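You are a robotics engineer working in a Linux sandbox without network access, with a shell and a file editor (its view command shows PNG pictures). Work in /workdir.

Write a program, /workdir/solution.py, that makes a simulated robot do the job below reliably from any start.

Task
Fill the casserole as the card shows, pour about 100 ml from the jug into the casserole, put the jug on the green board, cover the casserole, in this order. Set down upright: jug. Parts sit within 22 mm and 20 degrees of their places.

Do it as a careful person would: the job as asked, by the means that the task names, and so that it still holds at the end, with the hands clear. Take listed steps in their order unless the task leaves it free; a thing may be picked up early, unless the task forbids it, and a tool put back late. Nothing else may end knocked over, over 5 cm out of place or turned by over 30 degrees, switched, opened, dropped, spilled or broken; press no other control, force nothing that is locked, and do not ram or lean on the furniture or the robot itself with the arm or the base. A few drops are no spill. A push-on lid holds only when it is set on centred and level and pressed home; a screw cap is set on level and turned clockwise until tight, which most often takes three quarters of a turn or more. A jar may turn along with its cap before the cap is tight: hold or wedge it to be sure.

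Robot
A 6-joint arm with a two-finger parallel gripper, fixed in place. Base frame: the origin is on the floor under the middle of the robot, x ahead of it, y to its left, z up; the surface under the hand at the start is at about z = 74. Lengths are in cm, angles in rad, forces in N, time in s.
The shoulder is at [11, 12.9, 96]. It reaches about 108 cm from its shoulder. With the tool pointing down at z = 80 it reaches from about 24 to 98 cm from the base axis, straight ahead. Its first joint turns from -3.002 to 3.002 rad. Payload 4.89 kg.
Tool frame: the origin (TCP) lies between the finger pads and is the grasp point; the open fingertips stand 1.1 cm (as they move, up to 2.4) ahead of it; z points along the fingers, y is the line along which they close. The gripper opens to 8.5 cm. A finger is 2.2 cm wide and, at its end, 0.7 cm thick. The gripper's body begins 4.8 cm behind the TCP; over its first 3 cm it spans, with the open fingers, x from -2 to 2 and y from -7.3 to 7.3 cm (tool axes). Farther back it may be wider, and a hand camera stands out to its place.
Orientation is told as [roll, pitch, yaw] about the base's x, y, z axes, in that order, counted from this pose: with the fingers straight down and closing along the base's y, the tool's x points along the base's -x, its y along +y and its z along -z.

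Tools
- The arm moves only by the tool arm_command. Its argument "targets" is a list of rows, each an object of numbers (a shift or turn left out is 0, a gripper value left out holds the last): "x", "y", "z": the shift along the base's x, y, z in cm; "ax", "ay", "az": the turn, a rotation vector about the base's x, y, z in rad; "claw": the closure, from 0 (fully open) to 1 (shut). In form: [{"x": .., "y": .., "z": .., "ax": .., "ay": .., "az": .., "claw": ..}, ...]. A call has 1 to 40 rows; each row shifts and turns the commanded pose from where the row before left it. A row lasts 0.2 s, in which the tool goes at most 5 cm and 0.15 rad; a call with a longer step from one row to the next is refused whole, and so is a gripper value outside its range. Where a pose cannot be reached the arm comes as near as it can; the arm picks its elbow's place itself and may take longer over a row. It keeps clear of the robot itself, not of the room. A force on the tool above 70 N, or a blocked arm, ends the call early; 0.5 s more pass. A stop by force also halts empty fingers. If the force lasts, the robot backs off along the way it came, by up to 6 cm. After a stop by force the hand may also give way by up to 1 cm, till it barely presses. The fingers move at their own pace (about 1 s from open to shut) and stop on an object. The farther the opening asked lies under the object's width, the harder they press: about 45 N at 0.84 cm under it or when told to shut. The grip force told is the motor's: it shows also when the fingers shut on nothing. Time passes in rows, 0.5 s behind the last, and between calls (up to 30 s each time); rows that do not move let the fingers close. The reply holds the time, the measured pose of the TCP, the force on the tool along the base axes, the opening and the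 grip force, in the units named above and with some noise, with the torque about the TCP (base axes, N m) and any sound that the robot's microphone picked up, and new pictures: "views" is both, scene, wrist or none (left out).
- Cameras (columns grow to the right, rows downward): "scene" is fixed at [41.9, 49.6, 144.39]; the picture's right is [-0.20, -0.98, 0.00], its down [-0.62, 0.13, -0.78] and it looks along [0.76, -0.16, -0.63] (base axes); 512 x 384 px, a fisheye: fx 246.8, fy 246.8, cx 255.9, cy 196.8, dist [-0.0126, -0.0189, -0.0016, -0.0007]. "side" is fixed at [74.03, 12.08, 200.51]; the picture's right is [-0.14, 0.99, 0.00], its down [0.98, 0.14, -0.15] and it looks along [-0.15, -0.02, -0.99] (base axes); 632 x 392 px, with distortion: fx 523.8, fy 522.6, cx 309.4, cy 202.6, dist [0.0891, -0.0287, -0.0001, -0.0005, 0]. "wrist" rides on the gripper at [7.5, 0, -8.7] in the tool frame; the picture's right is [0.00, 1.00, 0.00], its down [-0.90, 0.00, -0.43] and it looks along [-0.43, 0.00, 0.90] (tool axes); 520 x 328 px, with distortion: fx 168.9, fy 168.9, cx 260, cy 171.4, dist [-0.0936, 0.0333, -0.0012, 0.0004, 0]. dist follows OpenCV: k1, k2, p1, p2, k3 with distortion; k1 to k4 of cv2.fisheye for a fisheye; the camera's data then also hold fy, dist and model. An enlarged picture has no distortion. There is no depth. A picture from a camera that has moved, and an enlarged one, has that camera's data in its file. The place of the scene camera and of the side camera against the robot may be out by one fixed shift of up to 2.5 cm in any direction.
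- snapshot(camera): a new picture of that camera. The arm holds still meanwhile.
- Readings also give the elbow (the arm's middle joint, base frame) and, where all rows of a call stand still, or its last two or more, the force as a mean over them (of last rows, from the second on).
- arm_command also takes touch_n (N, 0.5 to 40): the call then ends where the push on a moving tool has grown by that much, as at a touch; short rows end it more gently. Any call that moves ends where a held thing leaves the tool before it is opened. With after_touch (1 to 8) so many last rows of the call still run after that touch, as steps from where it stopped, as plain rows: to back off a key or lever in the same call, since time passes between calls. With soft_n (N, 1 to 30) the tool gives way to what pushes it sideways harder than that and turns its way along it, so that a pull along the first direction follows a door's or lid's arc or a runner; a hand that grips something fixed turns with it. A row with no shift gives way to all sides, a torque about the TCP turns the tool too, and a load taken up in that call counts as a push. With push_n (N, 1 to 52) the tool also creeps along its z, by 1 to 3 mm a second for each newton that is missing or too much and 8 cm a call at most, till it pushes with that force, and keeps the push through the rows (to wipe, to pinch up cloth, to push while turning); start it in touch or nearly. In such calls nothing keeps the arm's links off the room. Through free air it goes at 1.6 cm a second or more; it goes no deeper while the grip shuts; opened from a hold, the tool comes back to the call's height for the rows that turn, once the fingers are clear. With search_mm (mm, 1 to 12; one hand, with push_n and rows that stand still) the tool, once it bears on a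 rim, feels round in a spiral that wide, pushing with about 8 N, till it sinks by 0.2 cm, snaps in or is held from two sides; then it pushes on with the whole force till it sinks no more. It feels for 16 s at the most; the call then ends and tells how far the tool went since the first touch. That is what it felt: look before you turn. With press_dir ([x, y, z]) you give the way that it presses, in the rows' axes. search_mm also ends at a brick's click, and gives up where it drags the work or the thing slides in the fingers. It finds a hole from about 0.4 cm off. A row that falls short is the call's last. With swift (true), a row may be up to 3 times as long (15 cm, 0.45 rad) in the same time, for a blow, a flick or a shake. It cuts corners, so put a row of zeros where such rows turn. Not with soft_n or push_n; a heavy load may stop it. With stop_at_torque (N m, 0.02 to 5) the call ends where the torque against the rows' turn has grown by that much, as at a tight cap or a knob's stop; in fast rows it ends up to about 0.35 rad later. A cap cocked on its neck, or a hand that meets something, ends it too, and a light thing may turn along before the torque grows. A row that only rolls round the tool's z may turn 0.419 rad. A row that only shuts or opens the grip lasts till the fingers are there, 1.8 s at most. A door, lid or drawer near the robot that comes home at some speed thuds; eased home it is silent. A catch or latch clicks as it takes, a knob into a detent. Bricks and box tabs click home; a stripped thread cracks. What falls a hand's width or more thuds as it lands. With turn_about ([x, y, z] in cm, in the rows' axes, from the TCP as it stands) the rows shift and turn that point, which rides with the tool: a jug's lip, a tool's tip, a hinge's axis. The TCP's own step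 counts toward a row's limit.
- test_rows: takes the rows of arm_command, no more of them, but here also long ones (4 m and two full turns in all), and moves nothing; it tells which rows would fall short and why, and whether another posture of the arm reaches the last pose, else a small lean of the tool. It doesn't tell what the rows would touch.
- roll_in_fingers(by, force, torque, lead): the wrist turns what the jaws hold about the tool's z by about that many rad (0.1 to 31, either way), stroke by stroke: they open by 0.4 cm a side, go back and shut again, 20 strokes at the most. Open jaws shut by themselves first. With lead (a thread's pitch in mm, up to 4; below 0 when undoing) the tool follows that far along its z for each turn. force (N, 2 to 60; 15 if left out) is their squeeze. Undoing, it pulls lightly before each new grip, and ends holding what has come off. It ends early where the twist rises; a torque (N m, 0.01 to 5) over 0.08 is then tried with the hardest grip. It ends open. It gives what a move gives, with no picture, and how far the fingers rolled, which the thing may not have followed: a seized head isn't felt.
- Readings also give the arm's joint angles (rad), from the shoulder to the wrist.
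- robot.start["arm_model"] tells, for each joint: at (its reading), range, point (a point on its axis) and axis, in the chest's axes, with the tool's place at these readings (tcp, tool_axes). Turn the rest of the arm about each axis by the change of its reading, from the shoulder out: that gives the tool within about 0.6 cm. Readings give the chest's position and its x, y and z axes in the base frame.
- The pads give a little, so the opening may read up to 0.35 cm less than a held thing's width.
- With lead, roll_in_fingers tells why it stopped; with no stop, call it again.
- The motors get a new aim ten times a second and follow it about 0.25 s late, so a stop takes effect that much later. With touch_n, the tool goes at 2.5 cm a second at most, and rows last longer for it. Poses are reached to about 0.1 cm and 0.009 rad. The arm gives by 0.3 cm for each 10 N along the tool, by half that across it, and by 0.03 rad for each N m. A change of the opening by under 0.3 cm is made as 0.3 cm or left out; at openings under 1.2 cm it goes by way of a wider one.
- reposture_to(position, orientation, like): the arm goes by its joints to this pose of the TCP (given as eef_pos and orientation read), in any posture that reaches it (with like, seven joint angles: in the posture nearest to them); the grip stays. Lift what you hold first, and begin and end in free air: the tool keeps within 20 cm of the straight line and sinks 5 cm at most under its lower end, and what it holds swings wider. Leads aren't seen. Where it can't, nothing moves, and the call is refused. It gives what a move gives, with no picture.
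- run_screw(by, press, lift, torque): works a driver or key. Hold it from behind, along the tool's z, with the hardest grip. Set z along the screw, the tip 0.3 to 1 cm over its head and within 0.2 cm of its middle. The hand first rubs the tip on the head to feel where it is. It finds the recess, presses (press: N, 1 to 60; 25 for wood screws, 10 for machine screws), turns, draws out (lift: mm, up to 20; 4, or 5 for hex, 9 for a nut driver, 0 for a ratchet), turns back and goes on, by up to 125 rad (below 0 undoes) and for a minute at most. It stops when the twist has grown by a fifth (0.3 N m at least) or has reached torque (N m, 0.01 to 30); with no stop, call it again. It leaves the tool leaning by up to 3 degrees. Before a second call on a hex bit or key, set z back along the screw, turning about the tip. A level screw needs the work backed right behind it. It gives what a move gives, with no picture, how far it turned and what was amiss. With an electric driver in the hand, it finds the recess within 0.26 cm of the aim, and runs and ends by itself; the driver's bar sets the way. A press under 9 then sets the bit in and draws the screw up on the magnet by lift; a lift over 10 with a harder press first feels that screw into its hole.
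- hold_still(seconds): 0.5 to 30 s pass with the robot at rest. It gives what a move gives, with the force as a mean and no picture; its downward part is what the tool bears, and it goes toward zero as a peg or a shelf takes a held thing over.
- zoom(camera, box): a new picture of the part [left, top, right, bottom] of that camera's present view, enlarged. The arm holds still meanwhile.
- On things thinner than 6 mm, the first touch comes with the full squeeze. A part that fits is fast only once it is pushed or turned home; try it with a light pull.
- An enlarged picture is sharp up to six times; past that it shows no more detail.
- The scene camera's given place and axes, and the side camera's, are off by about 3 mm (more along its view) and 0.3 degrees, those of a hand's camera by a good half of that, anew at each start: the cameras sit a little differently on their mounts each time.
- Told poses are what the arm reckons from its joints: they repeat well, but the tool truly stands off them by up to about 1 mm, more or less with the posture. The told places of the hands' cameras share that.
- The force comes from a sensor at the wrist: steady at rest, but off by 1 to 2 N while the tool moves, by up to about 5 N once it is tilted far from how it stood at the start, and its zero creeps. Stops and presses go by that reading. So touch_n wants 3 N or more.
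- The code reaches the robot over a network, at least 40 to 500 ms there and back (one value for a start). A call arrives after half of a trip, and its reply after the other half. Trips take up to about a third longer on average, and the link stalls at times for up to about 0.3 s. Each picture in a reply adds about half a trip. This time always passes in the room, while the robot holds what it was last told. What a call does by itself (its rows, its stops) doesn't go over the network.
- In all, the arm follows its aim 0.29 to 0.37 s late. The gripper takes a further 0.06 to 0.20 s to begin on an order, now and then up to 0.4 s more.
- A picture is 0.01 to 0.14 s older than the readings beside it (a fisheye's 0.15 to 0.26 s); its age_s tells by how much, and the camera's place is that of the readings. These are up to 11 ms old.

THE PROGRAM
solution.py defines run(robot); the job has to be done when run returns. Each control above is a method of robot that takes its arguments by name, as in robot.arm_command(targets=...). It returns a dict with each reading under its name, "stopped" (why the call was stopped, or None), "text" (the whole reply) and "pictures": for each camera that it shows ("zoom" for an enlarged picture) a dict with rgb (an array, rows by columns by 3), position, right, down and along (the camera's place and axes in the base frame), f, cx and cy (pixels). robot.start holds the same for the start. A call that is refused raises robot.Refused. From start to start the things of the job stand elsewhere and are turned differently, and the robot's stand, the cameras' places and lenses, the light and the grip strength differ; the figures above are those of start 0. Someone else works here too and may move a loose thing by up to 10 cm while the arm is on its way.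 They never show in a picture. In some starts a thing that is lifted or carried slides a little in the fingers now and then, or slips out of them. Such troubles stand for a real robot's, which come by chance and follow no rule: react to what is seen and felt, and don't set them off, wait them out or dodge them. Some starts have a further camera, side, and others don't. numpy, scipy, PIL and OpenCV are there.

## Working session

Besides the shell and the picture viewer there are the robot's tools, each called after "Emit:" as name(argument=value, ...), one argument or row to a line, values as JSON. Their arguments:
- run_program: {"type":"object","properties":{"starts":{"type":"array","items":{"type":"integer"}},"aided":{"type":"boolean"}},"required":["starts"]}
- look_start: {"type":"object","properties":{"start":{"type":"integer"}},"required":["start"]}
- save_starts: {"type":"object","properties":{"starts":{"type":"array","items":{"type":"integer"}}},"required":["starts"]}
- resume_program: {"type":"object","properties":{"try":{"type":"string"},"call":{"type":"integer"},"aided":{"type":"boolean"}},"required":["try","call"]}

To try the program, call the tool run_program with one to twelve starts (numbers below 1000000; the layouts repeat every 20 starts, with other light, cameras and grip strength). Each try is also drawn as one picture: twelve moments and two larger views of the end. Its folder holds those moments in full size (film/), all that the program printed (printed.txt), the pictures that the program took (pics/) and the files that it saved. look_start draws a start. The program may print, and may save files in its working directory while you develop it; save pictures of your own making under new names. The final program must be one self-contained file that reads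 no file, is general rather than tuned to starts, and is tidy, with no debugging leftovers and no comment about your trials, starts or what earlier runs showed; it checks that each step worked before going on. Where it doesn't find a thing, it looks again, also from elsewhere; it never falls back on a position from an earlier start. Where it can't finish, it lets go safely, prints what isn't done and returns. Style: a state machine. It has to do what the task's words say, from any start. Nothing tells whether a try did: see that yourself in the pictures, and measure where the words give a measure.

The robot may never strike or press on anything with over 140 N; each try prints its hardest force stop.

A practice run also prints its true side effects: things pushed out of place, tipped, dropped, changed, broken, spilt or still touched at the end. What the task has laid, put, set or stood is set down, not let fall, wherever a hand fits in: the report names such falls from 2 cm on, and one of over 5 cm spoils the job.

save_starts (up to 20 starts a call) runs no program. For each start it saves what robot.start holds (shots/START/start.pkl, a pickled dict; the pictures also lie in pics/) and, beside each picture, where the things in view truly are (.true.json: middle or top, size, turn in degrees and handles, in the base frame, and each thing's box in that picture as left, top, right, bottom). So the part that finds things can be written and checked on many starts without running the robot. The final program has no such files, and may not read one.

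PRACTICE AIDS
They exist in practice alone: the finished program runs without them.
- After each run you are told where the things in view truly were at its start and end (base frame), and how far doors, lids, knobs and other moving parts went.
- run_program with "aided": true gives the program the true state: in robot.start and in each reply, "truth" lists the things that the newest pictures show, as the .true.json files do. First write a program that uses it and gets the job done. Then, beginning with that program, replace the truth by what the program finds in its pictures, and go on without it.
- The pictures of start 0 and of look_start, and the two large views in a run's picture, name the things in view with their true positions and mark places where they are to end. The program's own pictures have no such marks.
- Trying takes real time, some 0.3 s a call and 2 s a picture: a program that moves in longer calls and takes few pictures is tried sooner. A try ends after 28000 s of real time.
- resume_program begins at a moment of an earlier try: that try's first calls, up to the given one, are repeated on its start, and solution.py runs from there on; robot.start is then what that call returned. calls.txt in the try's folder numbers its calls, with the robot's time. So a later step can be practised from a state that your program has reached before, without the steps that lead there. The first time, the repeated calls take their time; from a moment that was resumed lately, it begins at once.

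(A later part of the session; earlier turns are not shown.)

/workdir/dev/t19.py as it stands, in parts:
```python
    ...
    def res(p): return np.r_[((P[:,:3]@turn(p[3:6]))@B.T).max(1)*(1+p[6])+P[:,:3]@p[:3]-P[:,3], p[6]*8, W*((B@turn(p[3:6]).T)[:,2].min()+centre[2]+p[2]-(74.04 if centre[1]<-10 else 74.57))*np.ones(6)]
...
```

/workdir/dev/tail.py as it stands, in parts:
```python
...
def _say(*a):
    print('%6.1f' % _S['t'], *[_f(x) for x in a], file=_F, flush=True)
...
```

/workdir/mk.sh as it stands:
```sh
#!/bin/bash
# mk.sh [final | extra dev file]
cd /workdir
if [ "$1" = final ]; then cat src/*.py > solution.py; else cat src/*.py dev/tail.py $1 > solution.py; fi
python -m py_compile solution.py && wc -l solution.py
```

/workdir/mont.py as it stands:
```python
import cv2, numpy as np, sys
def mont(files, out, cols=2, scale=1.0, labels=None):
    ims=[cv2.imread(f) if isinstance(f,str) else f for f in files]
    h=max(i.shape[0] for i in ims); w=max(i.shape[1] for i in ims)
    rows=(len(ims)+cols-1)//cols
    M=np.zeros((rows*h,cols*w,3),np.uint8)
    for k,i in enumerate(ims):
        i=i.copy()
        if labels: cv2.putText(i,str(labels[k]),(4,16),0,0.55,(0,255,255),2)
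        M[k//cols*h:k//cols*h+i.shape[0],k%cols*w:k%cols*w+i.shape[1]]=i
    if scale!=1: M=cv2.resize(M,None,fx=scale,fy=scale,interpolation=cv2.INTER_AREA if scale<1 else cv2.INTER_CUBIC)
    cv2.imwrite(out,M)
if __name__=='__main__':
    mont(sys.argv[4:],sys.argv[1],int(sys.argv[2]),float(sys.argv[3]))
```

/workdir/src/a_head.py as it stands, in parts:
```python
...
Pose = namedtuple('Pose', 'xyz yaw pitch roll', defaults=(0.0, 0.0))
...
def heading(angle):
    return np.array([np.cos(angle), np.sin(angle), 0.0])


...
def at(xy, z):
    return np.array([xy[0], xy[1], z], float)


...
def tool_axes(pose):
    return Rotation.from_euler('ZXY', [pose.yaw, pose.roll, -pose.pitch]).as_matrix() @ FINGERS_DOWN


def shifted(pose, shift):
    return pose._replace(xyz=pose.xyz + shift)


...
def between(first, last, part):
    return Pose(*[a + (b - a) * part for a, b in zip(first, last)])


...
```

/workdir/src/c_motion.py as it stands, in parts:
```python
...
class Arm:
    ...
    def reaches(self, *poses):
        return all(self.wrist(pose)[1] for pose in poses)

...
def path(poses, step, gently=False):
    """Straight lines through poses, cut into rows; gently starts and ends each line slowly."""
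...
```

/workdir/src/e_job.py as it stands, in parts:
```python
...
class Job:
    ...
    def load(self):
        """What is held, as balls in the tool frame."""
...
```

```bash
cd /workdir && sed -n 1,400p src/e_job.py
```

```text
# ---------------------------------------------------------------- the job

class Job:
    """The state machine: each state does one step, checks it and returns the next state."""

    def __init__(self, robot):
        self.arm, self.room = Arm(robot), Room()
        self.tries, self.failed = Counter(), []
        self.held = self.taken = self.move = None
        self.first_ml, self.levels = None, []
        self.sag = self.tilt = 0.0
        self.surveyed = self.counted = self.inspected = self.poured = self.jug_put = self.covered = False

    def attempt(self, what, most):
        self.tries[what] += 1
        if self.tries[what] > most:
            raise Unfinished(f'could not {what}')
        return self.tries[what]

    def missing(self):
        return [place for place in RECIPE if place not in self.room.filled]

    def decide(self):
        if self.held == 'jug':
            return self.put_jug if self.poured else self.gauge_wine
        if self.held == 'lid':
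            return self.cover
        if self.held:
            return self.set_aside if self.move.put else self.place_piece
        if not self.surveyed:
            return self.find_casserole
        if any(self.room.uncharted(piece.xy) for piece in self.room.loose):
            return self.survey_beyond
        if any(piece.tilt is None for piece in self.room.loose):
            return self.examine_piece
        if self.missing():
            return self.choose_piece if self.counted else self.count_pieces
        if not self.inspected:
            return self.inspect_filling
        if not self.jug_put:
            return self.take_jug
        if not self.covered:
            return self.take_lid
        return self.finish

    # ------------------------------------------------------------ moving about

    def aloft(self, pose):
        """A pose raised so that the hand and what it holds clear everything but the card."""
        hang = {'jug': JUG_GRIP + self.sag + 2.2, 'lid': KNOB_TOP + 3.5}.get(self.held, 5.5)
        return pose._replace(xyz=at(pose.xyz, max(pose.xyz[2], self.room.table + POT_HEIGHT + hang)))

    def load(self):
        """What is held, as balls in the tool frame."""
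        if not self.held:
            return ()
        axes = tool_axes(self.taken)
        if self.held == 'jug':
            return [np.r_[(2.8 - JUG_GRIP - self.sag) * UP @ axes, 3.0]]
        if self.held == 'lid':
            return [np.r_[point @ axes, 1.5] for point in circle((0, 0), -KNOB_UNDER, LID_OUTER - 1.3, 24)]
        length, radius = self.held.half
        return [[side * (length - radius), 0, 3.3 - radius, radius] for side in (1, -1)]

    def clear(self, pose):
        """Whether the hand can stand in a pose with room to spare."""
        arm = self.arm
        return arm.reaches(pose) and self.room.gap(arm.balls(pose, arm.opening, self.load())) > 1.5

    def travel(self, goal, width=None):
        """Rise if need be, go across by a way that clears the things, and come down on a pose."""
        arm, room = self.arm, self.room
        first, last = self.aloft(arm.pose), self.aloft(goal)
        middle = between(first, last, 0.5)
        inward = 0.3 * UP - heading(arm.azimuth(middle.xyz))
        ways = [[first, last]] + [[first, shifted(middle, pull * inward), last] for pull in (6, 12, 20)]
        ways += [[first, shifted(middle, 8 * UP)._replace(pitch=middle.pitch if self.held in ('jug', 'lid') else 0.0), last]]

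        def flaws(way):
            poses = [first] + path(way, 4.5)
            gaps = [room.gap(arm.balls(pose, max(arm.width, width or 0), self.load())) for pose in poses]
            return max(min(1.2, gaps[0], gaps[-1]) - 0.1 - min(gaps), 0), not arm.reaches(*poses[1:-1])

        way = ways[0] if not any(flaws(ways[0])) else min(ways, key=flaws)
        way = [pose for pose, before in zip(way, [arm.pose] + way) if np.linalg.norm(pose.xyz - before.xyz) > 0.2]
        careful = self.held in ('jug', 'lid')
        arm.move(*way, goal, step=3.5 if careful else 4.5, width=width, gently=careful)

    def look_from(self, xy, rise, back, pitch=0.0, yaw=None):
        """Bring the camera over a place, or as near as there is room, the fingers wide open if they are empty."""
        arm, room = self.arm, self.room
        poses = [arm.overhead(xy, room.table + rise, back + more, pitch, yaw) for more in (0, 4, 8, 12, 16)]
        self.travel(next(filter(self.clear, poses), poses[0]), None if self.held else arm.opening)

    def lookouts(self, *shifts):
        """Views of the table from high over the casserole, shifted to its right and towards the card."""
        pot = self.room.pot
        for right, ahead in shifts:
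            self.look_from(pot.xy + (turn(pot.yaw * UP) @ [right, ahead, 0])[:2], 50, 8)
            yield self.arm.overview()

    def keep_hold(self):
        if not self.arm.holds():
            raise Disturbed('what was held has left the fingers')

    # ------------------------------------------------------------ finding the way about

    def find_casserole(self):
        arm, room = self.arm, self.room
        self.attempt('find the casserole', 6)
        here = Pose(at(arm.pose.xyz, max(arm.pose.xyz[2], room.table + 34)), arm.pose.yaw)
        poses = [here] + [here._replace(yaw=arm.azimuth(here.xyz) + side, pitch=0.3) for side in (0.9, 0, -0.9)]
        poses += [Pose(at(arm.base + 52 * heading(yaw), room.table + 44), yaw, 0.2) for yaw in (-0.3, -0.9, 0.2)]
        for pose in filter(self.clear, poses):
            self.travel(pose)
            for xy in spot_pot(arm.overview(), room.table):
                pot = fit_pot(arm.look(circle(xy, room.table + 6, 20)), xy, room.table, 2.5, 1.0)
                if pot.quality > 0.7 and self.measure_casserole(pot.xy):
                    return self.decide if self.surveyed else self.find_card
        return self.find_casserole

    def measure_casserole(self, xy):
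        """Take the casserole's place and turn from above. Tells whether it was there."""
        arm, room = self.arm, self.room
        for aside in (0, 0.6):
            self.look_from(xy, 40, 8, yaw=arm.azimuth(xy) + aside)
            view = arm.look(circle(xy, room.table + 4, 24))
            pot = fit_pot(view, xy, room.table, 2.5, 0.0 if self.surveyed else 2.0)
            if pot.quality > 0.7 and pot.yaw is not None:
                right = (room.card.yaw if room.card else arm.azimuth(pot.xy)) - np.pi / 2
                room.pot = pot._replace(yaw=right + wrap(pot.yaw - right, np.pi))
                arm.grey = table_grey(view, pot, arm.grey)
                return True
        return False

    def find_card(self):
        room = self.room
        for back, aside in ((10, 0), (16, 0.3), (6, -0.3)):
            self.look_from(room.pot.xy, 40, back, 0.3, room.pot.yaw + np.pi / 2 + aside)
            card = find_card(self.arm.overview(), room.pot)
            if card and card.quality > 0.6:
                room.card = card
                return self.feel_floor
        return self.find_casserole

    def feel_floor(self):
        """Take the table's height from a touch on the floor of the empty casserole."""
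        arm, room = self.arm, self.room
        expected = Pose(at(room.pot.xy, room.pot.z + POT_FLOOR + fingertip(2.0)), arm.pose.yaw)
        self.travel(self.aloft(expected), 2.0)
        if not self.casserole_in_place():
            return self.find_casserole
        arm.move(shifted(expected, 2.0 * UP), step=3.5)
        touched = arm.feel(shifted(expected, -2 * UP))
        table = arm.pose.xyz[2] - fingertip(arm.width) - POT_FLOOR
        if not touched or abs(table - room.pot.z) > 1.8:
            raise Disturbed('the floor of the casserole is not where it was seen')
        room.table, room.pot = table, room.pot._replace(z=table)
        return self.calibrate

    def calibrate(self):
        """Take the camera's offset on its mount from two views of the rim, with the hand turned either way."""
        arm, room = self.arm, self.room
        rows, seen = [], []
        for aside in (-1.5, 1.5):
            self.look_from(room.pot.xy, 32, 0, yaw=arm.azimuth(room.pot.xy) + aside)
            pot = fit_pot(arm.look(circle(room.pot.xy, room.table + POT_HEIGHT, 16)), room.pot.xy, room.table, 1.2, 1.0)
            if pot.quality < 0.7:
                return self.find_casserole
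            rows.append(np.c_[np.eye(3)[:, :2], arm.axes])
            seen.append(at(pot.xy, pot.z - room.table))
        solved = np.linalg.lstsq(np.vstack(rows), np.concatenate(seen), rcond=None)[0]
        arm.trim -= np.clip(solved[2:], -0.6, 0.6)
        room.pot, self.surveyed = room.pot._replace(xy=solved[:2]), True
        return self.decide

    def casserole_in_place(self):
        pot = track_pot(self.arm.overview(), self.room.pot)
        return bool(pot) and distance(pot.xy, self.room.pot.xy) < 1.0

    def survey_board(self):
        """Take the board's place from above. Gives the view."""
        arm, room = self.arm, self.room
        searched = (find_board(view, room.table) for view in self.lookouts((0, 0), (25, -8), (45, -15), (-20, -10)))
        for board in itertools.chain([room.board], searched):
            for back in (10, 4):
                if board:
                    self.look_from(board.xy, 42, back, -0.05)
                    view = arm.look(circle(board.xy, room.table + 2, 25))
                    board = find_board(view, room.table)
                if board and board.quality > 0.8:
                    room.board = board
                    return view
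        raise Unfinished('could not find the board')

    def survey_beyond(self):
        """Find out what stands beyond the workspace, before the hand goes there for a piece."""
        room = self.room
        room.clutter = find_clutter(next(self.lookouts((WORKSPACE + 5, 8))), room.pot, room.board)
        return self.decide

    # ------------------------------------------------------------ keeping track of the pieces

    def note_pieces(self, view, xy, half, kinds=KINDS, most=None):
        """Renew the list of loose pieces for a round part of the room; those that are new there may have tipped over."""
        room, inside = self.room, self.room.in_pot(xy)
        goals = [room.goal(place) for place in room.filled]
        known = [piece for piece in room.loose
                 if distance(piece.xy, xy) < half and room.in_pot(piece.xy) == inside and piece.kind in kinds]
        seen = [piece for piece in find_pieces(view, xy, half, room.ground, kinds)
                if room.in_pot(piece.xy) == inside and not room.on_card(piece.xy)
                and all(distance(piece.xy, goal.xy) > 2 for goal in goals if goal.kind in alike(piece.kind))]
        room.loose = [piece for piece in room.loose if not any(piece is old for old in known)]
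        for piece in seen[:most]:
            old = next((old for old in known if old.kind in alike(piece.kind) and distance(old.xy, piece.xy) < 0.7), None)
            if self.move and piece.kind in TUMBLERS and not inside:
                piece = old or piece._replace(tilt=None)
            room.loose.append(piece)

    def lacking(self):
        """The kinds of which fewer are known to lie about than are still needed."""
        spare = Counter(piece.kind.colour for piece in self.room.loose)
        spare.subtract(place.kind.colour for place in self.missing())
        return [kind for kind in KINDS if spare[kind.colour] < 0]

    def count_pieces(self):
        """Look for the pieces on the board and, if some are lacking, round where the hand was and in the casserole."""
        arm, room = self.arm, self.room
        last = arm.pose.xyz[:2]
        self.note_pieces(self.survey_board(), room.board.xy, 26)
        if self.move and self.lacking() and not room.in_pot(last):
            self.look_from(last, 42, 6, -0.05)
            self.note_pieces(arm.look(circle(last, room.table + 2, 24)), last, 22, self.lacking())
        if self.move and (self.lacking() or self.tries[f'place {name_of(self.missing()[0])}']):
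            self.look_into_casserole()
        self.counted = True
        return self.decide

    def search_piece(self):
        """Look for the next piece again, each time from somewhere else, and farther afield."""
        arm, room, place = self.arm, self.room, self.missing()[0]
        tries, kinds = self.attempt(f'find {name_of(place)}', 12), alike(place.kind)
        if tries % 6 == 1:
            self.look_from(room.board.xy, 32, 6, -0.05, arm.azimuth(room.board.xy) + (0.7 if tries > 6 else -0.7))
            self.note_pieces(arm.look(circle(room.board.xy, room.table + 2, 24)), room.board.xy, 26, kinds)
            doubted = [kind for kind in kinds if kind is not place.kind]
            room.loose = [piece._replace(tilt=None) if piece.kind in doubted else piece for piece in room.loose]
        elif tries % 6 == 2:
            self.look_into_casserole()
        else:
            view = next(self.lookouts([(-22, -10), None, None, (22, -18), (62, -10), (0, -25)][tries % 6]))
            self.note_pieces(view, view.eye[:2] + 8 * heading(arm.pose.yaw)[:2], 30, kinds, most=3)
        return self.decide

    def examine_piece(self):
        """Find out from three sides how a piece lies that may have tipped over."""
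        arm, room = self.arm, self.room
        self.attempt('tell how the pieces lie', 60)
        piece = next(piece for piece in room.loose if piece.tilt is None)
        yaw, views = arm.azimuth(piece.xy), []
        for sides in ([1.2, 0.8, 0.3], [], [-1.2, -0.8, -0.3]):
            places = [piece.xy - 20 * heading(yaw + side)[:2] for side in sides]
            places += [piece.xy - back * heading(yaw)[:2] for back in (0, 6, 12, 18)]
            poses = [arm.overhead(xy, room.table + 24, yaw=yaw) for xy in places]
            self.travel(next(filter(self.clear, poses), poses[-1]), arm.opening)
            views.append(arm.look(circle(piece.xy, piece.z + 1.4, 4.5)))
        room.loose = [other for other in room.without(piece).loose if distance(other.xy, piece.xy) > 1.5]
        seen = fit_tumbled(views, piece)
        if not seen:
            sightings = (find_pieces(views[k], piece.xy, 1.5, room.ground, alike(piece.kind)) for k in (1, 0, 2))
            seen = next((found[0]._replace(quality=0.0) for found in sightings if found), None)
        if seen and all(distance(seen.xy, other.xy) > 1.5 for other in room.loose if other.tilt is not None):
            room.loose.append(seen)
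        return self.decide

    def in_place(self, view, place):
        goal = self.room.goal(place)
        seen = find_pieces(view, goal.xy, 3, lambda kind, xy: goal.z, alike(place.kind))
        return any(distance(piece.xy, goal.xy) < IN_PLACE for piece in seen)

    def look_into_casserole(self):
        """Strike off the places that are not filled as they should be, and note the pieces that lie astray."""
        arm, room = self.arm, self.room
        topped = any(place.rise for place in room.filled)
        doubted = [place for place in room.filled if place.kind is not BEEF or not topped]
        for back, aside in ((6, 0.7), (6, -0.7), (1, 0)):
            self.look_from(room.pot.xy, 31, back, -0.15, arm.azimuth(room.pot.xy) + aside)
            view = arm.look(circle(room.pot.xy, room.table + 6, 15))
            pot = track_pot(view, room.pot)
            if not pot or distance(pot.xy, room.pot.xy) > 1.0:
                self.measure_casserole((pot or room.pot).xy)
                raise Disturbed('the casserole has moved')
            doubted = [place for place in doubted if not self.in_place(view, place)]
            if not doubted and not self.lacking():
                return
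        room.filled = [place for place in room.filled if place not in doubted]
        room.loose = [piece for piece in room.loose if not room.in_pot(piece.xy)]
        self.note_pieces(view, room.pot.xy, POT_INNER, self.lacking())

    # ------------------------------------------------------------ filling

    def choose_piece(self):
        """Pick the next move: a stray in the casserole first, else the farthest piece that suits the next place."""
        arm, room, place = self.arm, self.room, self.missing()[0]
        wanted = ([piece for piece in room.loose if room.in_pot(piece.xy)]
                  or [piece for piece in room.loose if piece.kind is place.kind]
                  or [piece for piece in room.loose if piece.kind in alike(place.kind) and room.astray(piece)])
        moves = [plan_direct(arm, room, piece, room.goal(place), self.failed)
                 for piece in wanted if piece.kind is place.kind and not piece.tilt and not room.astray(piece)]
        moves = [move for move in moves if move]
        easy = [move for move in moves if move.cost < 1.3 + 2 * abs(move.take.pitch) + 3 * abs(move.take.roll)]
        best = cheapest((move.cost - 0.05 * distance(move.piece.xy, arm.base) - 2 * move.piece.quality, move)
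                        for move in easy)
        move = best[1] if best else cheapest(moves + [plan_detour(arm, room, piece, self.failed) for piece in wanted])
        if not move:
            room.loose = [piece for piece in room.loose if not any(piece is other for other in wanted)]
            return self.search_piece
        if room.astray(move.piece) and move.cost > HEMMED_IN and room.vacate_near(move.piece.xy):
            return self.choose_piece
        self.move = move
        return self.take_piece

    def sight_piece(self, piece):
        """The piece of that colour which is seen nearest to where a piece was, or None."""
        view = self.arm.look(circle(piece.xy, piece.z + 1, piece.kind.half[0] + 5))
        seen = find_pieces(view, piece.xy, 3, lambda kind, xy: piece.z, alike(piece.kind))
        return min(seen, key=lambda other: distance(other.xy, piece.xy), default=None)

    def take_piece(self):
        arm, room, place, move = self.arm, self.room, self.missing()[0], self.move
        self.attempt(f'take {name_of(place)}', 14)
        self.tries[f'find {name_of(place)}'] = 0
        piece, kind = move.piece, move.piece.kind
        self.travel(self.aloft(backed_off(move.take, move.slant)), move.gape)
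        room.loose = room.without(piece).loose
        if not (piece.tilt or room.astray(piece) or move.slant):
            seen = self.sight_piece(piece)
            if not seen or distance(seen.xy, piece.xy) > 1.2:
                raise Disturbed(f'the {kind.name} is no longer where it was')
            piece = piece._replace(xy=seen.xy, yaw=seen.yaw)
            if move.put:
                move = move._replace(take=shifted(move.take, at(piece.xy - move.piece.xy, 0)))
            else:
                move = plan_direct(arm, room, piece, room.goal(place), self.failed) or move
        self.move, self.taken = move._replace(piece=piece), move.take
        self.failed.append((piece.xy, move.take.yaw))
        entry = backed_off(move.take, move.slant)
        way = [entry] if move.slant else []
        arm.move(self.aloft(entry), *way, width=move.gape)
        if arm.feel(move.take, step=0.5, force=4) and arm.pose.xyz[2] > move.take.xyz[2] + 0.9:
            raise Disturbed(f'the fingers met something over the {kind.name}')
        if kind not in TUMBLERS:
            seen = self.sight_piece(piece)
            if seen and distance(seen.xy, piece.xy) > 1.2:
                raise Disturbed(f'the {kind.name} has shifted between the fingers')
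        arm.grip(girth(piece, move.take.yaw) - kind.squeeze)
        while arm.squeeze < 5 and arm.asked > kind.half[1]:
            arm.grip(arm.asked - 0.32)
        if not arm.holds():
            raise Disturbed(f'the fingers closed on no {kind.name}')
        self.held = kind
        self.failed.pop()
        if kind is BEEF and arm.width < height(BEEF) + 0.4:
            self.move = plan_topple(arm, room, self.move) or self.move
        arm.move(*way, self.aloft(entry), step=3)
        self.keep_hold()
        return self.decide

    def lower_piece(self, put):
        """Lower what is held until it touches down. Tells how much too high that was."""
        arm = self.arm
        arm.feel(shifted(put, 2.0 * UP), step=0.5, force=4)
        for _ in range(2):
            arm.feel(shifted(put, -1.0 * UP), step=0.28)
            self.keep_hold()
            if arm.pose.xyz[2] < put.xyz[2] + 0.5:
                break
        return arm.pose.xyz[2] - put.xyz[2]

    def release_piece(self):
        arm = self.arm
        arm.grip(max(arm.width + 0.7, 2 * self.held.half[1] + RELEASE))
        self.held = None
        way_out = backed_off(arm.pose, 4) if abs(arm.pose.roll) > TOPPLE - 0.05 else arm.pose
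        arm.move(way_out, self.aloft(way_out), step=3.5)

    def place_piece(self):
        arm, room, place = self.arm, self.room, self.missing()[0]
        self.attempt(f'place {name_of(place)}', 10)
        plan = plan_place(arm, room, room.goal(place), self.taken)
        if not plan:
            raise Unfinished(f'the place of {name_of(place)} is out of reach')
        put = plan[1]
        self.travel(self.aloft(put))
        self.keep_hold()
        if not self.casserole_in_place():
            return self.find_casserole
        if self.lower_piece(put) > 1.7:
```

```bash
cd /workdir && sed -n 400,700p src/e_job.py
```

```text
        if self.lower_piece(put) > 1.7:
            self.move = plan_aside(arm, room, self.move) or self.move._replace(put=self.taken)
            self.counted = False
            raise Disturbed(f'something is in the way of {name_of(place)}')
        self.release_piece()
        room.filled.append(place)
        return self.check_piece

    def set_aside(self):
        """Put the piece down on the board, and roll it there if the swing of the hand has not set it upright."""
        arm, move = self.arm, self.move
        self.attempt('set the pieces aside', 40)
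        self.travel(self.aloft(move.put))
        self.keep_hold()
        self.lower_piece(move.put)
        if move.drag:
            pressed = shifted(arm.pose, -0.45 * UP)
            arm.move(pressed, shifted(pressed, move.drag * heading(pressed.yaw)), step=0.3)
        self.release_piece()
        self.counted = False
        return self.decide

    def check_piece(self):
        room = self.room
        view = self.arm.look(circle(room.pot.xy, room.table + 2, 12))
        if not self.in_place(view, room.filled[-1]):
            self.look_into_casserole()
        return self.decide

    def inspect_filling(self):
        self.attempt('get the filling right', 5)
        self.room.loose = []
        self.look_into_casserole()
        if not self.missing():
            self.survey_board()
            self.inspected = True
        return self.decide

    # ------------------------------------------------------------ pouring

    def search_jug_and_lid(self):
        arm, room = self.arm, self.room
        for view in self.lookouts((-15, -8), (0, -18), (-30, -12), (25, -12)):
            for xy in spot_lid(view, room.table):
                lid = room.lid or fit_lid(arm.look(circle(xy, room.table + 2, 17)), xy, room.table)
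                room.lid = lid if lid.quality > 0.7 else None
            taken = [(room.pot.xy, POT_OUTER + 2)] + ([(room.lid.xy, LID_OUTER + 2)] if room.lid else [])
            for xy in spot_jug(view, room.table, taken):
                jug = room.jug or fit_wine(arm.look(circle(xy, room.table + 4, 10)), xy, room.table)
                room.jug = jug if jug.quality > 0.6 and not room.on_card(jug.xy) else None
            if room.jug and room.lid:
                break
        return self.decide

    def measure_jug(self, aside=0.0):
        """Take the jug's place and the direction of its handle from above. Tells whether it was there."""
        arm, room = self.arm, self.room
        xy, z = room.jug.xy, room.ground(BEEF, room.jug.xy)
        self.look_from(xy, 27, 0, -0.2, arm.azimuth(xy) + aside)
        view = arm.look(circle(xy, z + 8, 8))
        jug = fit_jug(view, fit_jug(view, xy, z, 2.5).xy, z)
        room.jug = jug if jug.quality > 0.6 else None
        return bool(room.jug)

    def take_jug(self):
        arm, room = self.arm, self.room
        tries = self.attempt('find and take the jug', 14)
        if not room.jug or not self.measure_jug(0.5 * (tries % 3 - 1) * (tries > 2)):
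            return self.search_jug_and_lid
        jug, pitches = room.jug, np.radians([45, 37, 29, 20])
        takes = (plan_jug_grasp(arm, room, jug.xy, jug.z, [jug.yaw + np.pi + off], pitches) for off in (0, 0.35, -0.35))
        take = next(filter(None, takes), None)
        if not take:
            raise Unfinished('there is no room to take the jug')
        self.travel(self.aloft(backed_off(take, 9)))
        for length in (9, 6, 3, 0):
            pose = backed_off(take, length)
            if length == 9:
                arm.move(pose, step=2.5)
            elif arm.feel(pose, step=0.5) and np.linalg.norm(arm.pose.xyz - pose.xyz) > 0.5:
                self.leave_jug(9 - length)
                raise Disturbed('the fingers met something on the way to the jug')
            view = arm.look(np.vstack([circle(jug.xy, jug.z + rise, 5) for rise in (-1, JUG_HEIGHT + 1)]))
            seen = fit_wine(view, jug.xy, jug.z)
            if seen.quality < 0.45 or distance(seen.xy, jug.xy) > 1:
                self.leave_jug(9 - length)
                raise Disturbed('the jug is no longer where it was')
            self.levels.append(wine_level(view, jug.xy, jug.z, 0.5)[1])
        arm.grip(2 * JUG_OUTER - 1.2)
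        if not arm.holds() or abs(arm.width - 2 * JUG_OUTER) > 0.5:
            self.leave_jug()
            raise Disturbed('the fingers did not close on the jug')
        self.held, self.taken, self.sag, room.jug = 'jug', take, 0.0, None
        arm.move(self.aloft(take), step=3, gently=True)
        self.keep_hold()
        return self.decide

    def leave_jug(self, length=9):
        self.arm.grip(self.arm.opening)
        self.held = None
        self.arm.move(backed_off(self.arm.pose, length), step=2)

    def left_ml(self):
        return np.median([ml for ml in self.levels if ml is not None])

    def read_held_jug(self):
        """Take the wine's level and how far the jug has slid."""
        arm = self.arm
        foot = arm.pose.xyz[2] - JUG_GRIP
        view = arm.look(np.vstack([circle(arm.pose.xyz, foot + rise, 4) for rise in (-3, JUG_HEIGHT)]))
        seen, ml = wine_level(view, arm.pose.xyz[:2], foot - self.sag, 0.75)
        self.sag = foot - seen
        self.levels.append(ml)

    def gauge_wine(self):
        """From well above the casserole: see that it is still there and how much wine is left to pour."""
        arm, room = self.arm, self.room
        tries = self.attempt('pour the wine', 12)
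        upright = plan_pour(arm, room, self.taken, self.sag)
        if not upright:
            raise Unfinished('there is no room to pour')
        over = upright._replace(xyz=at(room.pot.xy, room.table + POT_HEIGHT))
        lookouts = [shifted(over, rise * UP - back * heading(over.yaw))
                    for rise in (19, 16, 13) for back in np.roll([6, 12, 10, 8], -tries)]
        self.travel(next(filter(self.clear, lookouts), upright))
        self.keep_hold()
        self.read_held_jug()
        pot = track_pot(arm.overview(), room.pot)
        if not pot or distance(pot.xy, room.pot.xy) > 1.5:
            room.pot = pot or room.pot
            return self.gauge_wine
        clear = [ml for ml in self.levels if ml is not None]
        if not clear or len(self.levels) < 4 and (len(clear) < 2 or np.ptp(clear) > 7):
            return self.gauge_wine
        self.first_ml = self.first_ml or self.left_ml()
        self.poured = self.first_ml - self.left_ml() > POUR_ML - 6 or self.tilt >= MOST_TILT
        return self.put_jug if self.poured else self.pour

    def pour(self):
        """Tilt the jug as far as leaves the right amount in it, and bring it back."""
        arm, room = self.arm, self.room
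        upright = plan_pour(arm, room, self.taken, self.sag)
        left, aim = self.left_ml(), max(self.first_ml - POUR_ML, 0)
        lag = left - jug_holds(self.tilt) if self.tilt else 5.0
        start, most = max(tilt_for(left) - 0.12, 0), tilt_for(aim - lag)

        def tilts(first, last, step):
            count = int(abs(last - first) / step) + 2
            return [pouring(room, upright, self.sag, tilt) for tilt in np.linspace(first, last, count)]

        self.travel(pouring(room, upright, self.sag, 0))
        stopped = arm.follow(tilts(0, start, 0.06) + tilts(start, most, 0.018), rest=6)
        self.tilt, self.levels = (upright.pitch - arm.pose.pitch, []) if stopped else (most, [aim])
        stopped = arm.follow(tilts(self.tilt, 0, 0.08), rest=3) or stopped
        if stopped:
            raise Disturbed(f'the pour was cut short ({stopped})')
        self.keep_hold()
        return self.gauge_wine

    def put_jug(self):
        arm, room = self.arm, self.room
        self.attempt('put the jug on the board', 6)
        put = plan_jug_grasp(arm, room, room.board.xy, room.board.z, np.radians(np.arange(0, 360, 15)), [self.taken.pitch])
        if not put:
            raise Unfinished('there is no room to put the jug on the board')
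        lookouts = [shifted(put, 20 * UP - back * heading(put.yaw)) for back in (18, 14, 10, 5)]
        self.travel(next(filter(self.clear, lookouts), self.aloft(put)))
        self.keep_hold()
        board = track_board(arm.overview(), room.board)
        if board and distance(board.xy, room.board.xy) > 2.0:
            room.board = board
            return self.put_jug
        self.travel(self.aloft(put))
        self.read_held_jug()
        arm.move(shifted(put, (max(self.sag, 0) + 1.5) * UP), step=3, gently=True)
        if not arm.feel(shifted(put, -1.5 * UP)):
            raise Disturbed('the jug did not touch down')
        room.jug = Spot(room.board.xy, room.board.z, put.yaw + np.pi, 1.0)
        self.leave_jug()
        return self.check_jug

    def check_jug(self):
        """The jug is to stand upright in the middle of the board."""
        arm, room = self.arm, self.room
        xy, z = room.jug.xy, room.jug.z
        jug = fit_wine(arm.look(np.vstack([circle(xy, z + rise, 5) for rise in (-1, JUG_HEIGHT + 1)])), xy, z)
        self.survey_board()
        self.jug_put = jug.quality > 0.45 and distance(jug.xy, room.board.xy) < 1.8
        return self.decide

    # ------------------------------------------------------------ covering

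    def take_lid(self):
        arm, room = self.arm, self.room
        self.attempt('find and take the lid', 12)
        if not room.lid:
            return self.search_jug_and_lid
        self.look_from(room.lid.xy, room.lid.z - room.table + 29, 4)
        lid = fit_lid(arm.look(circle(room.lid.xy, room.lid.z + 2, 16)), room.lid.xy, room.lid.z)
        room.lid = lid if lid.quality > 0.7 else None
        if not room.lid:
            return self.search_jug_and_lid
        takes = (knob_pose(lid, arm.azimuth(lid.xy), lean) for lean in LEANS + (0.75,))
        take = next((take for take in takes if arm.reaches(take, shifted(take, 13 * UP))), None)
        if not take:
            raise Unfinished('the lid is out of reach')
        arm.move(shifted(take, 6 * UP), width=2 * KNOB_RADIUS + 2.5)
        for rise in (6, 2.5, 0):
            if rise < 6 and arm.feel(shifted(take, rise * UP), step=0.4) and arm.pose.xyz[2] > take.xyz[2] + rise + 0.5:
                raise Disturbed('the fingers met something over the knob')
            seen = fit_lid(arm.overview(), lid.xy, lid.z)
            if seen.quality < 0.5 or distance(seen.xy, lid.xy) > 0.7:
                raise Disturbed('the lid is no longer where it was')
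        arm.grip(2 * KNOB_RADIUS - 1.2)
        if not arm.holds() or abs(arm.width - 2 * KNOB_RADIUS) > 0.7:
            raise Disturbed('the fingers did not close on the knob')
        self.held, self.taken, room.lid = 'lid', take, None
        arm.move(self.aloft(take), step=3, gently=True)
        self.keep_hold()
        return self.cover

    def cover(self):
        arm, room = self.arm, self.room
        tries = self.attempt('put the lid on', 8)
        seat = Spot(room.pot.xy, room.table + POT_HEIGHT - LID_SKIRT, 0.0, 1.0)
        put = knob_pose(seat, arm.azimuth(seat.xy), self.taken.pitch)
        self.travel(shifted(put, (7 + 2 * tries) * UP))
        self.keep_hold()
        pot = track_pot(arm.overview(), room.pot)
        if not pot or distance(pot.xy, room.pot.xy) > 1.0:
            room.pot = pot or room.pot
            return self.cover
        arm.move(shifted(put, 2.5 * UP), step=2.5, gently=True)
        arm.feel(shifted(put, -1.5 * UP), force=5)
        if arm.pose.xyz[2] > put.xyz[2] + 0.25:
            arm.press(10, search_mm=9)
        arm.grip(2 * KNOB_RADIUS + 2.5)
        self.held, room.lid = None, seat
        arm.move(shifted(put, 6 * UP), step=2.5)
        return self.check_lid

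    def check_lid(self):
        arm, room = self.arm, self.room
        self.look_from(room.pot.xy, 40, 8)
        lid = fit_lid(arm.look(circle(room.pot.xy, room.lid.z, 19)), room.lid.xy, room.lid.z)
        self.covered = lid.quality > 0.7 and distance(lid.xy, room.pot.xy) < 0.7
        return self.decide

    def finish(self):
        print(f'Done: filled, {self.first_ml - self.left_ml():.0f} ml poured, the jug on the board, the lid on.')

    # ------------------------------------------------------------ when things go wrong

    def recover(self):
        arm, room = self.arm, self.room
        self.attempt('go on after so many upsets', 50)
        if self.held and not arm.holds():
            below = Spot(arm.pose.xyz[:2], room.table, 0.0, 0.0)
            if self.held == 'jug':
                room.jug = below
            elif self.held == 'lid':
                room.lid = below._replace(z=room.table + (POT_HEIGHT - LID_SKIRT) * room.in_pot(below.xy))
            self.held = None
        if not self.held:
            arm.grip(arm.width + 0.8)
            self.counted = False
        arm.move(self.aloft(arm.pose), step=2.5)
        return self.decide

    def give_up(self, reason):
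        """Put back what is held, take the hand clear and tell what is not done."""
        arm = self.arm
        steps = {'filling the casserole': self.inspected, 'pouring the wine': self.poured,
                 'putting the jug on the board': self.jug_put, 'covering the casserole': self.covered}
        print(f'Stopped: {reason}. Not done: {", ".join(step for step, done in steps.items() if not done)}.')
        try:
            if self.held and arm.holds():
                self.travel(shifted(self.taken, 4 * UP))
                arm.feel(shifted(self.taken, -1.0 * UP), step=0.3)
            arm.grip(arm.width + 1.5)
            self.held = None
            arm.move(self.aloft(backed_off(arm.pose, 6)), step=2.5)
        except (Disturbed, self.arm.robot.Refused) as upset:
            print(f'The hand may not be clear: {upset}.')


def run(robot):
    job = Job(robot)
    state = job.decide
    try:
        while state:
            try:
                state = state()
            except Disturbed as upset:
                print(f'Trying again: {upset}.')
                state = job.recover
    except (Unfinished, robot.Refused) as reason:
        job.give_up(reason)
```

```bash
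cd /workdir && cat dev/tail.py && cat dev/lib.py && cat dev/x_handle.py && cat dev/an.py && ls runs | tail -20
```

```text
# ======== development tail
import pickle as _pk, sys as _sys, time as _time, traceback as _tb
np.set_printoptions(precision=2, suppress=True, linewidth=200)
_LOG, _S, _F = [], dict(t=0.0, truth=None, job=None, n=0), open('log.txt', 'w')
def _f(x):
    if isinstance(x, Piece): return '%s%s z%.2f y%.0f q%.2f%s' % (x.kind.name, np.array(x.xy), x.z, np.degrees(x.yaw), x.quality, ' T%.0f' % np.degrees(x.tilt) if x.tilt else '')
    if isinstance(x, Spot): return '%s z%.2f y%s q%.2f' % (np.array(x.xy), x.z, None if x.yaw is None else round(np.degrees(x.yaw)), x.quality)
    if isinstance(x, Pose): return '%s y%.0f p%.0f r%.0f' % (x.xyz, *np.degrees(x[1:]))
    if isinstance(x, (list, tuple)): return '[' + ', '.join(map(_f, x)) + ']'
    if isinstance(x, float): return '%.2f' % x
    if isinstance(x, Kind): return x.name
    return str(x)
def _say(*a):
    print('%6.1f' % _S['t'], *[_f(x) for x in a], file=_F, flush=True)
def _wrapfn(name):
    f = globals()[name]
    def g(*a, **k):
        r = f(*a, **k)
        if _sys._getframe(1).f_code.co_name not in ('find_pieces', '<listcomp>', 'track_pot') or name in ('find_pieces', 'plan_detour'): _say('    ', name, '->', r)
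        return r
    globals()[name] = g
for _n in ('spot_pot fit_pot find_card find_board fit_piece find_pieces spot_lid fit_lid spot_jug fit_wine fit_jug wine_level track_pot track_board fit_tumbled plan_detour find_clutter').split():
    if _n in globals(): _wrapfn(_n)
_note, _view = Arm.note, Arm.view
def _note2(self, r):
    s = _note(self, r); _S['t'] = r['t']; _S['n'] += 1
    _say('  #', self.pose, 'w%.2f/%.2f %.1fN' % (self.width, getattr(self, 'asked', 0), self.squeeze), self.force, s or '', *[(k, r[k]) for k in r if 'sound' in k or 'hear' in k or 'micro' in k])
    return s
def _view2(self, p):
    _LOG.append(dict(pic=dict(p, position=p['position'] + self.axes @ self.trim), xyz=self.pose.xyz, axes=self.axes, width=self.width, grey=self.grey, state=_S.get('state'), t=_S['t'], truth=_S['truth'], by=_sys._getframe(2).f_code.co_name))
    _say('   pic', len(_LOG) - 1, _LOG[-1]['by'])
    return _view(self, p)
Arm.note, Arm.view = _note2, _view2
class _Spy:
    def __init__(s, r): s._r = r
    def __getattr__(s, k):
        v = getattr(s._r, k)
        if k in ('zoom', 'snapshot'):
            def g(**kw):
                r = v(**kw); _S['truth'] = r.get('truth'); return r
            return g
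        return v
def run(robot):
    job = Job(_Spy(robot)); state = job.decide
    if 'DEV' in globals(): state = DEV(job) or state
    try:
        while state:
            try:
                _S['state'] = state.__name__; _say('STATE', state.__name__)
                state = state()
            except Disturbed as upset:
                print('%.0f again: %s' % (_S['t'], upset)); _say('DISTURBED', upset)
                state = job.recover
    except (Unfinished, robot.Refused) as reason:
        _say('GIVEUP', reason); job.give_up(reason)
    except Exception:
        _say(_tb.format_exc()); print(_tb.format_exc()[-400:])
    finally:
        r = job.room
        _pk.dump(dict(log=_LOG, room={k: (tuple(v) if v else None) for k, v in vars(r).items() if k in ('pot', 'card', 'board', 'jug', 'lid')}, table=r.table, trim=job.arm.trim), open('data.pkl', 'wb'))
import sys,pickle,json,glob,time; sys.path[:0]=['/workdir']
from mont import mont
exec(''.join(open(f).read() for f in sorted(glob.glob('/workdir/src/*.py'))))
np.set_printoptions(precision=2,suppress=True,linewidth=200)
def load(f):
    c=json.load(open(f[:-4]+'.json')); c['rgb']=cv2.imread(f)[...,::-1].copy()
    for k in ('position','right','down','along'): c[k]=np.array(c[k])
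    return c
AX=np.array([[0,1,0],[-.9026,0,-.4304],[-.4304,0,.9026]]).T
def mkview(p,grey,w=8.5):
    R=np.array([p['right'],p['down'],p['along']]).T@AX.T
    return View(p,grey,p['position']-R@[7.5,0,-8.8],R,w)
def tablegrey(p,xy):
    v=mkview(p,[1,1,1]); pl=Plan(v,xy,74,24,0.5); m=pl.seen&(pl.apart(xy)>19)&(pl.apart((0,0))<np.hypot(*xy))
    return np.median(pl.draw(p['rgb'])[m],0)+4.
def over(v,bodies,im=None,s=1):
    if im is None:
        im=v.camera['rgb'][...,::-1].copy(); im[v.free==0]//=2; im[v.free==0,0]=120
    for b in bodies:
        h=cv2.convexHull(np.round(pixels(v.camera,b)*16).astype(np.int32)); cv2.polylines(im,[h],True,(0,0,255),1,cv2.LINE_AA,4)
    return im
KN={'seared beef joint':BEEF,'carrot chunk':CHUNK,'potato half':POTATO,'peeled shallot':SHALLOT,'carrot round':ROUND}
def views(run):
    d=pickle.load(open(f'/workdir/runs/{run}/data.pkl','rb'))
    return d,[View(e['pic'],e['grey'],e['xyz'],e['axes'],e['width']) for e in d['log']]
def sheet(run,idx,out='v/a.png',cols=3,scale=1):
    d=pickle.load(open(f'/workdir/runs/{run}/data.pkl','rb'))['log']
    mont([cv2.resize(d[i]['pic']['rgb'][...,::-1],None,fx=(f:=min(520/d[i]['pic']['rgb'].shape[1],400/d[i]['pic']['rgb'].shape[0])),fy=f) for i in idx],out,cols,scale,labels=['%d %s'%(i,d[i]['by']) for i in idx])
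    return d
class FakeRobot:
    def __init__(s,n): s.start=pickle.load(open(f'/workdir/shots/{n%20}/start.pkl','rb'))
def mkroom(run):
    d=pickle.load(open(f'/workdir/runs/{run}/data.pkl','rb')); r=Room(); r.table=d['table']
    for k,v in d['room'].items(): setattr(r,k,Spot(*v) if v else None)
    return Arm(FakeRobot(int(run.split('start')[-1]))),r
import random as _rnd
def DEV(job):
    arm, room = job.arm, job.room
    rng = _rnd.Random(int(abs(arm.pose.xyz[0]) * 1000) + SEED)
    follow = arm.follow; n = [0]
    def f(poses, width=None, rest=1, **o):
        if isinstance(job.held, Kind) and not o and n[0] < MOST and _S['state'] == 'take_piece' and rng.random() < RATE.get(job.held.name, 0.2) and not job.move.put:
            for _ in range(30):
                a = np.radians(rng.choice([rng.uniform(-15, 15), rng.uniform(-15, 15), rng.uniform(-70, 35)]))
                xy = room.pot.xy + rng.uniform(14.2, 16) * heading(room.pot.yaw + a)[:2] + (job.held.half[0] - 1.5) * heading(room.pot.yaw + a)[:2]
                if room.on_board(xy) or any(distance(xy, t['centre']) < 4 for t in _S['truth'] or []): continue
                ms = [m for m in slanted_takes(arm, room, Piece(job.held, xy, room.table + 0.8, 0.0, 1), []) if m.cost < 3]
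                if ms: break
            else:
                return follow(poses, width, rest, **o)
            n[0] += 1
            w = arm.asked; m = ms[0]; entry = backed_off(m.take, 9)
            follow(poses, None, 0)
            arm.follow = follow
            try:
                job.travel(job.aloft(entry)); arm.move(entry, step=3); arm.feel(m.take, step=0.5)
                arm.grip(w + 1.8); arm.move(entry, job.aloft(entry), step=3); arm.grip(w)
            finally:
                arm.follow = f
            _say('FORCED DROP', job.held, arm.pose); print('left', job.held.name, 'at', round(np.degrees(a)), round(distance(xy, room.pot.xy), 1))
            return 'forced'
        return follow(poses, width, rest, **o)
    arm.follow = f
    job.take_jug = lambda: None
SEED, MOST = 0, 5
RATE = {'beef joint': 0.2, 'carrot chunk': 0.25, 'potato half': 0.25, 'shallot': 0.5, 'carrot round': 0.5, 'herb bundle': 0.7}
# an.py RUN : compact account of each try of a run
import sys,re
exec(open('/workdir/dev/lib.py').read())
for path_ in sorted(glob.glob(f'/workdir/runs/{sys.argv[1]}*'),key=lambda p:int(p.split('start')[-1])):
    d=pickle.load(open(path_+'/data.pkl','rb')); L=d['log']; txt=open(path_+'/log.txt').read().split('\n')
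    print('==',path_.split('/')[-1], 'end t', txt[-2][:7])
    seen=set()
    for i,e in enumerate(L):
        for t in e['truth'] or []:
            if t['tilt']>12 and distance(t['centre'],e['xyz'])+abs(t['centre'][2]+2-e['xyz'][2])>4:
                key=(t['name'],round(t['centre'][0]),round(t['centre'][1]))
                if key not in seen: seen.add(key); print('   tilted: pic',i,'t%.0f'%e['t'],t['name'],t['centre'],'tilt',t['tilt'],'yaw',t['yaw'])
    for k,l in enumerate(txt):
        if 'DISTURBED' in l or 'GIVEUP' in l or 'Traceback' in l:
            prev=next(x for x in txt[k::-1] if '  # ' in x); st=next(x for x in txt[k::-1] if 'STATE' in x).split()[-1]
            print('  ',l[:75].replace('DISTURBED','!'),'|',st,prev[10:75])
    T=[e['truth'] for e in L if e['truth'] and len(e['truth'])>=16]
    if T and d['room']['pot']:
        T=T[-1]; pot=T[0]; r=Room(); r.pot=Spot(np.array(pot['centre'][:2]),74,np.radians(pot['yaw']),1); worst=[0,0,0]
        for t in T[1:]:
            k=KN[t['name']]; g=min((r.goal(p) for p in RECIPE if p.kind is k),key=lambda g:distance(g.xy,t['centre']))
            worst=np.maximum(worst,[distance(g.xy,t['centre']),abs(np.degrees(wrap(g.yaw-np.radians(t['yaw']),np.pi)))*k.oriented,t['tilt']])
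        print('   worst piece: off %.1f cm, turn %.0f, tilt %.0f'%tuple(worst))
033_start60
033_start62
033_start65
033_start68
033_start74
033_start76
034_start60
034_start62
034_start67
034_start68
034_start74
034_start76
035_start61
035_start70
035_start74
035_start76
036_start62
036_start64
036_start76
036_start78
```

```bash
cd /workdir && grep -n "did not get there" runs/036_start64/log.txt | head -3; grep -n -B25 -m1 "did not get there" runs/036_start64/log.txt | cut -c1-220; python - <<'E'
import pickle
s=pickle.load(open('shots/4/start.pkl','rb'))
print(s['arm_model'])
print(s['joint angles'])
E
```

```text
81:  92.9 DISTURBED the arm did not get there (forced)
346: 442.6 DISTURBED the arm did not get there (stopped in row 3: the held thing left the tool; the commanded pose is now the measured one)
395: 498.8 DISTURBED the arm did not get there (forced)
56-  63.4   # [ 65.77 -56.1   77.77] y-138 p-0 r0 w4.76/4.40 13.2N [ 0.4 -0.6  0.6] stopped in row 10: the force on the tool changed by as much as was asked; the commanded pose now lies on the row's line, as far along as
57-  65.1   # [ 65.77 -56.1   77.76] y-138 p-0 r0 w5.64/5.60 0.1N [-0.1 -0.4  0.1] 
58-  67.0   # [ 65.77 -56.1   88.05] y-138 p-0 r0 w5.64/5.60 0.1N [-0.1 -0.5 -0.6] 
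59-  67.0 STATE check_piece
60-  67.0    pic 12 check_piece
61-  67.0      find_pieces -> [beef joint[ 65.97 -56.16] z74.56 y40 q0.82]
62-  67.0 STATE decide
63-  67.0 STATE choose_piece
64-  67.0 STATE take_piece
65-  70.7   # [ 23.3  -54.77  88.06] y-142 p-0 r0 w6.84/6.80 0.0N [ 0.5 -0.5 -0.1] 
66-  70.7    pic 13 sight_piece
67-  70.7      find_pieces -> [beef joint[ 23.36 -54.77] z74.83 y37 q0.95]
68-  72.3   # [ 23.32 -54.77  88.06] y-143 p0 r-0 w6.84/6.80 0.1N [ 0.3 -0.4  0.2] 
69-  77.2   # [ 23.34 -54.78  77.99] y-143 p-0 r0 w6.84/6.80 0.1N [ 0.4 -0.4  0.5] 
70-  77.2    pic 14 sight_piece
71-  77.2      find_pieces -> [beef joint[ 23.48 -54.8 ] z74.83 y38 q0.91]
72-  79.9   # [ 23.33 -54.77  78.02] y-143 p-0 r0 w4.76/4.40 13.3N [ 0.3 -0.6  0.8] 
73-  81.7   # [ 23.34 -54.78  88.06] y-143 p-0 r0 w4.76/4.40 12.8N [ 0.6 -0.6 -1.8] 
74-  84.2   # [ 46.74 -68.07  87.9 ] y-139 p-17 r-0 w4.76/4.40 13.5N [ 0.4 -0.9 -2.4] 
75-  85.4   # [ 46.75 -68.19  86.97] y-139 p-17 r0 w4.76/4.40 13.1N [ 1.3 -1.2 -1.6] 
76-  88.0   # [ 47.58 -67.4   83.77] y-139 p-17 r0 w4.76/4.40 13.0N [ 0.5 -1.3 -2. ] stopped in row 9: the force on the tool changed by as much as was asked; the commanded pose now lies on the row's line, as far along as
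77-  89.6   # [ 47.57 -67.41  83.79] y-139 p-17 r0 w6.24/6.20 0.1N [ 0.4 -1.6 -0.6] 
78-  91.2   # [ 46.76 -68.1   88.02] y-139 p-17 r-0 w6.24/6.20 0.0N [ 0.5 -0.8 -1. ] 
79-  92.9   # [ 46.76 -68.1   88.02] y-139 p-17 r-0 w4.45/4.40 0.0N [ 0.8 -1.2 -0.7] 
80-  92.9 FORCED DROP [beef joint, [5.00, 2.50], [[0, 0.90], [0.90, 1], [2.80, 1], [3.80, 0.86]], 3.60, [-27, 21, 0.15, [0.02, 0.40]], 1.20, 0.60, True] [ 46.76 -68.1   88.02] y-139 p-17 r-0
81:  92.9 DISTURBED the arm did not get there (forced)
{'at': [-0.82118, 0.11851, 0.0, 1.54339, 1.66208, 1.57115, -0.82135], 'range': [[-2.96706, 2.96706], [-1.65806, 1.95477], [0.0, 0.0], [0.03491, 2.86234], [-1.15192, 4.76475], [-2.96706, 2.96706], [-3.05433, 3.05433]], 'point': [[6.0, 0.0, 0.0], [16.1, 9.4, 0.0], [16.1, 9.4, 0.0], [9.94, -3.2, 42.2], [36.54, -31.77, 38.64], [45.83, -23.12, 38.64], [52.64, -30.44, 28.64]], 'axis': [[0.0, 0.0, 1.0], [0.7319, 0.6814, 0.0], [0.0, 0.0, 0.0], [0.7319, 0.6814, 0.0], [-0.7319, -0.6814, 0.0], [-0.6814, 0.7319, -0.0002], [-0.0002, -0.0004, -1.0]], 'slides': [False, False, False, False, False, False, False], 'tcp': [52.64, -30.45, 14.43], 'tool_axes': [[-1.0, -0.0003, 0.0002], [-0.0003, 1.0, -0.0004], [-0.0002, -0.0004, -1.0]]}
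[-0.82, 0.119, 0.0, 1.543, 1.662, 1.571, -0.822]
```

```bash
cd /workdir && grep -n "did not get there (None" runs/036_start64/log.txt | head -3; grep -n -B12 -A8 -m1 "did not get there (None" runs/036_start64/log.txt | cut -c1-420; ls runs/036_start64; grep -n "short\|cannot\|near" runs/036_start64/calls.txt | head
```

```text
487: 606.8 DISTURBED the arm did not get there (None)
502: 620.6 DISTURBED the arm did not get there (None)
517: 633.7 DISTURBED the arm did not get there (None)
475- 596.8   # [ -6.79 -67.25  89.16] y-85 p0 r0 w8.53/8.53 0.1N [ 0.2 -0.6 -0.1] 
476- 596.8    pic 65 examine_piece
477- 599.3   # [ 12.56 -72.79  89.24] y-85 p0 r0 w8.53/8.53 0.1N [-0.6  0.   0. ] 
478- 599.3    pic 66 examine_piece
479- 601.8   # [ 30.43 -63.9   89.23] y-85 p0 r-0 w8.53/8.53 0.1N [ 0.1 -0.4 -0.4] 
480- 601.8    pic 67 examine_piece
481- 601.8      fit_tumbled -> potato half[ 12.24 -65.17] z74.83 y162 q0.77 T142
482- 601.8 STATE decide
483- 601.8 STATE choose_piece
484- 601.8      plan_detour -> [0.19, potato half[ 12.24 -65.17] z74.83 y162 q0.77 T142, [ 11.23 -64.84  77.48] y-18 p45 r0, 5.64, 0, [ 16.24 -63.15  77.18] y-18 p-60 r0, 3.50]
485- 601.8 STATE take_piece
486- 606.8   # [ 13.07 -64.83  88.1 ] y-25 p41 r-0 w5.64/5.64 0.0N [ 1.2 -1.2  1. ] 
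487: 606.8 DISTURBED the arm did not get there (None)
488- 606.8 STATE recover
489- 608.4   # [ 13.08 -64.83  88.1 ] y-25 p41 r0 w6.45/6.44 0.2N [ 1.2 -1.4  1. ] 
490- 609.7   # [ 13.08 -64.83  88.1 ] y-25 p41 r0 w6.45/6.44 0.0N [ 1.2 -1.3  1.1] 
491- 609.7 STATE decide
492- 609.7 STATE count_pieces
493- 612.8   # [ 26.34 -65.81 106.99] y-73 p-3 r-0 w8.53/8.53 0.1N [-0.1 -0.1 -0.4] 
494- 612.8    pic 68 survey_board
495- 612.8      find_board -> [ 27.13 -68.64] z74.83 y130 q0.95
calls.txt
data.pkl
film
film.png
log.txt
pics
printed.txt
solution.py
```

```bash
cd /workdir && cat > dev/x_reach.py <<'E'
def DEV(job):
    arm = job.arm; robot = arm.robot
    def rows(*poses):
        out, xyz, axes = [], arm.pose.xyz, arm.axes
        last = arm.pose
        for goal in poses:
            for k in (1, 2, 3):
                pose = between(last, goal, k / 3)
                step = np.r_[pose.xyz - xyz, Rotation.from_matrix(tool_axes(pose) @ axes.T).as_rotvec()]
                out.append(dict(zip(('x', 'y', 'z', 'ax', 'ay', 'az'), map(float, step))))
                xyz, axes = pose.xyz, tool_axes(pose)
            last = goal
        return out
    r = np.radians
    a = Pose(np.array([30.43, -63.9, 89.23]), r(-85))
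    g = Pose(np.array([11.23, -64.84, 88.1]), r(-18), r(45))
    rep = robot.test_rows(targets=rows(a, g))
    _say({k: v for k, v in rep.items() if k != 'pictures'})
    rng = np.random.default_rng(1); res = []
    for n in range(500):
        while True:
            az = rng.uniform(-1.7, 0.9); rad = rng.uniform(35, 95)
            xy = arm.base[:2] + rad * heading(az)[:2]
            p = Pose(at(xy, rng.choice([77.5, 88.0])), az + rng.uniform(-np.pi, np.pi), r(rng.choice([-60, -45, -30, 0, 20, 30, 45, 45])))
            if arm.reaches(p): break
        m = Pose(at(xy, 95), az)
        m = shifted(m, -max(rad - 70, 0) * heading(az))
        if not arm.reaches(*path([m, p], 4.5)): continue
        rep = robot.test_rows(targets=rows(m, p))
        res.append((tuple(p), rep['text']))
    _pk.dump(res, open('reach.pkl', 'wb'))
    return lambda: None
E
./mk.sh dev/x_reach.py
```

```text
1994 solution.py
```

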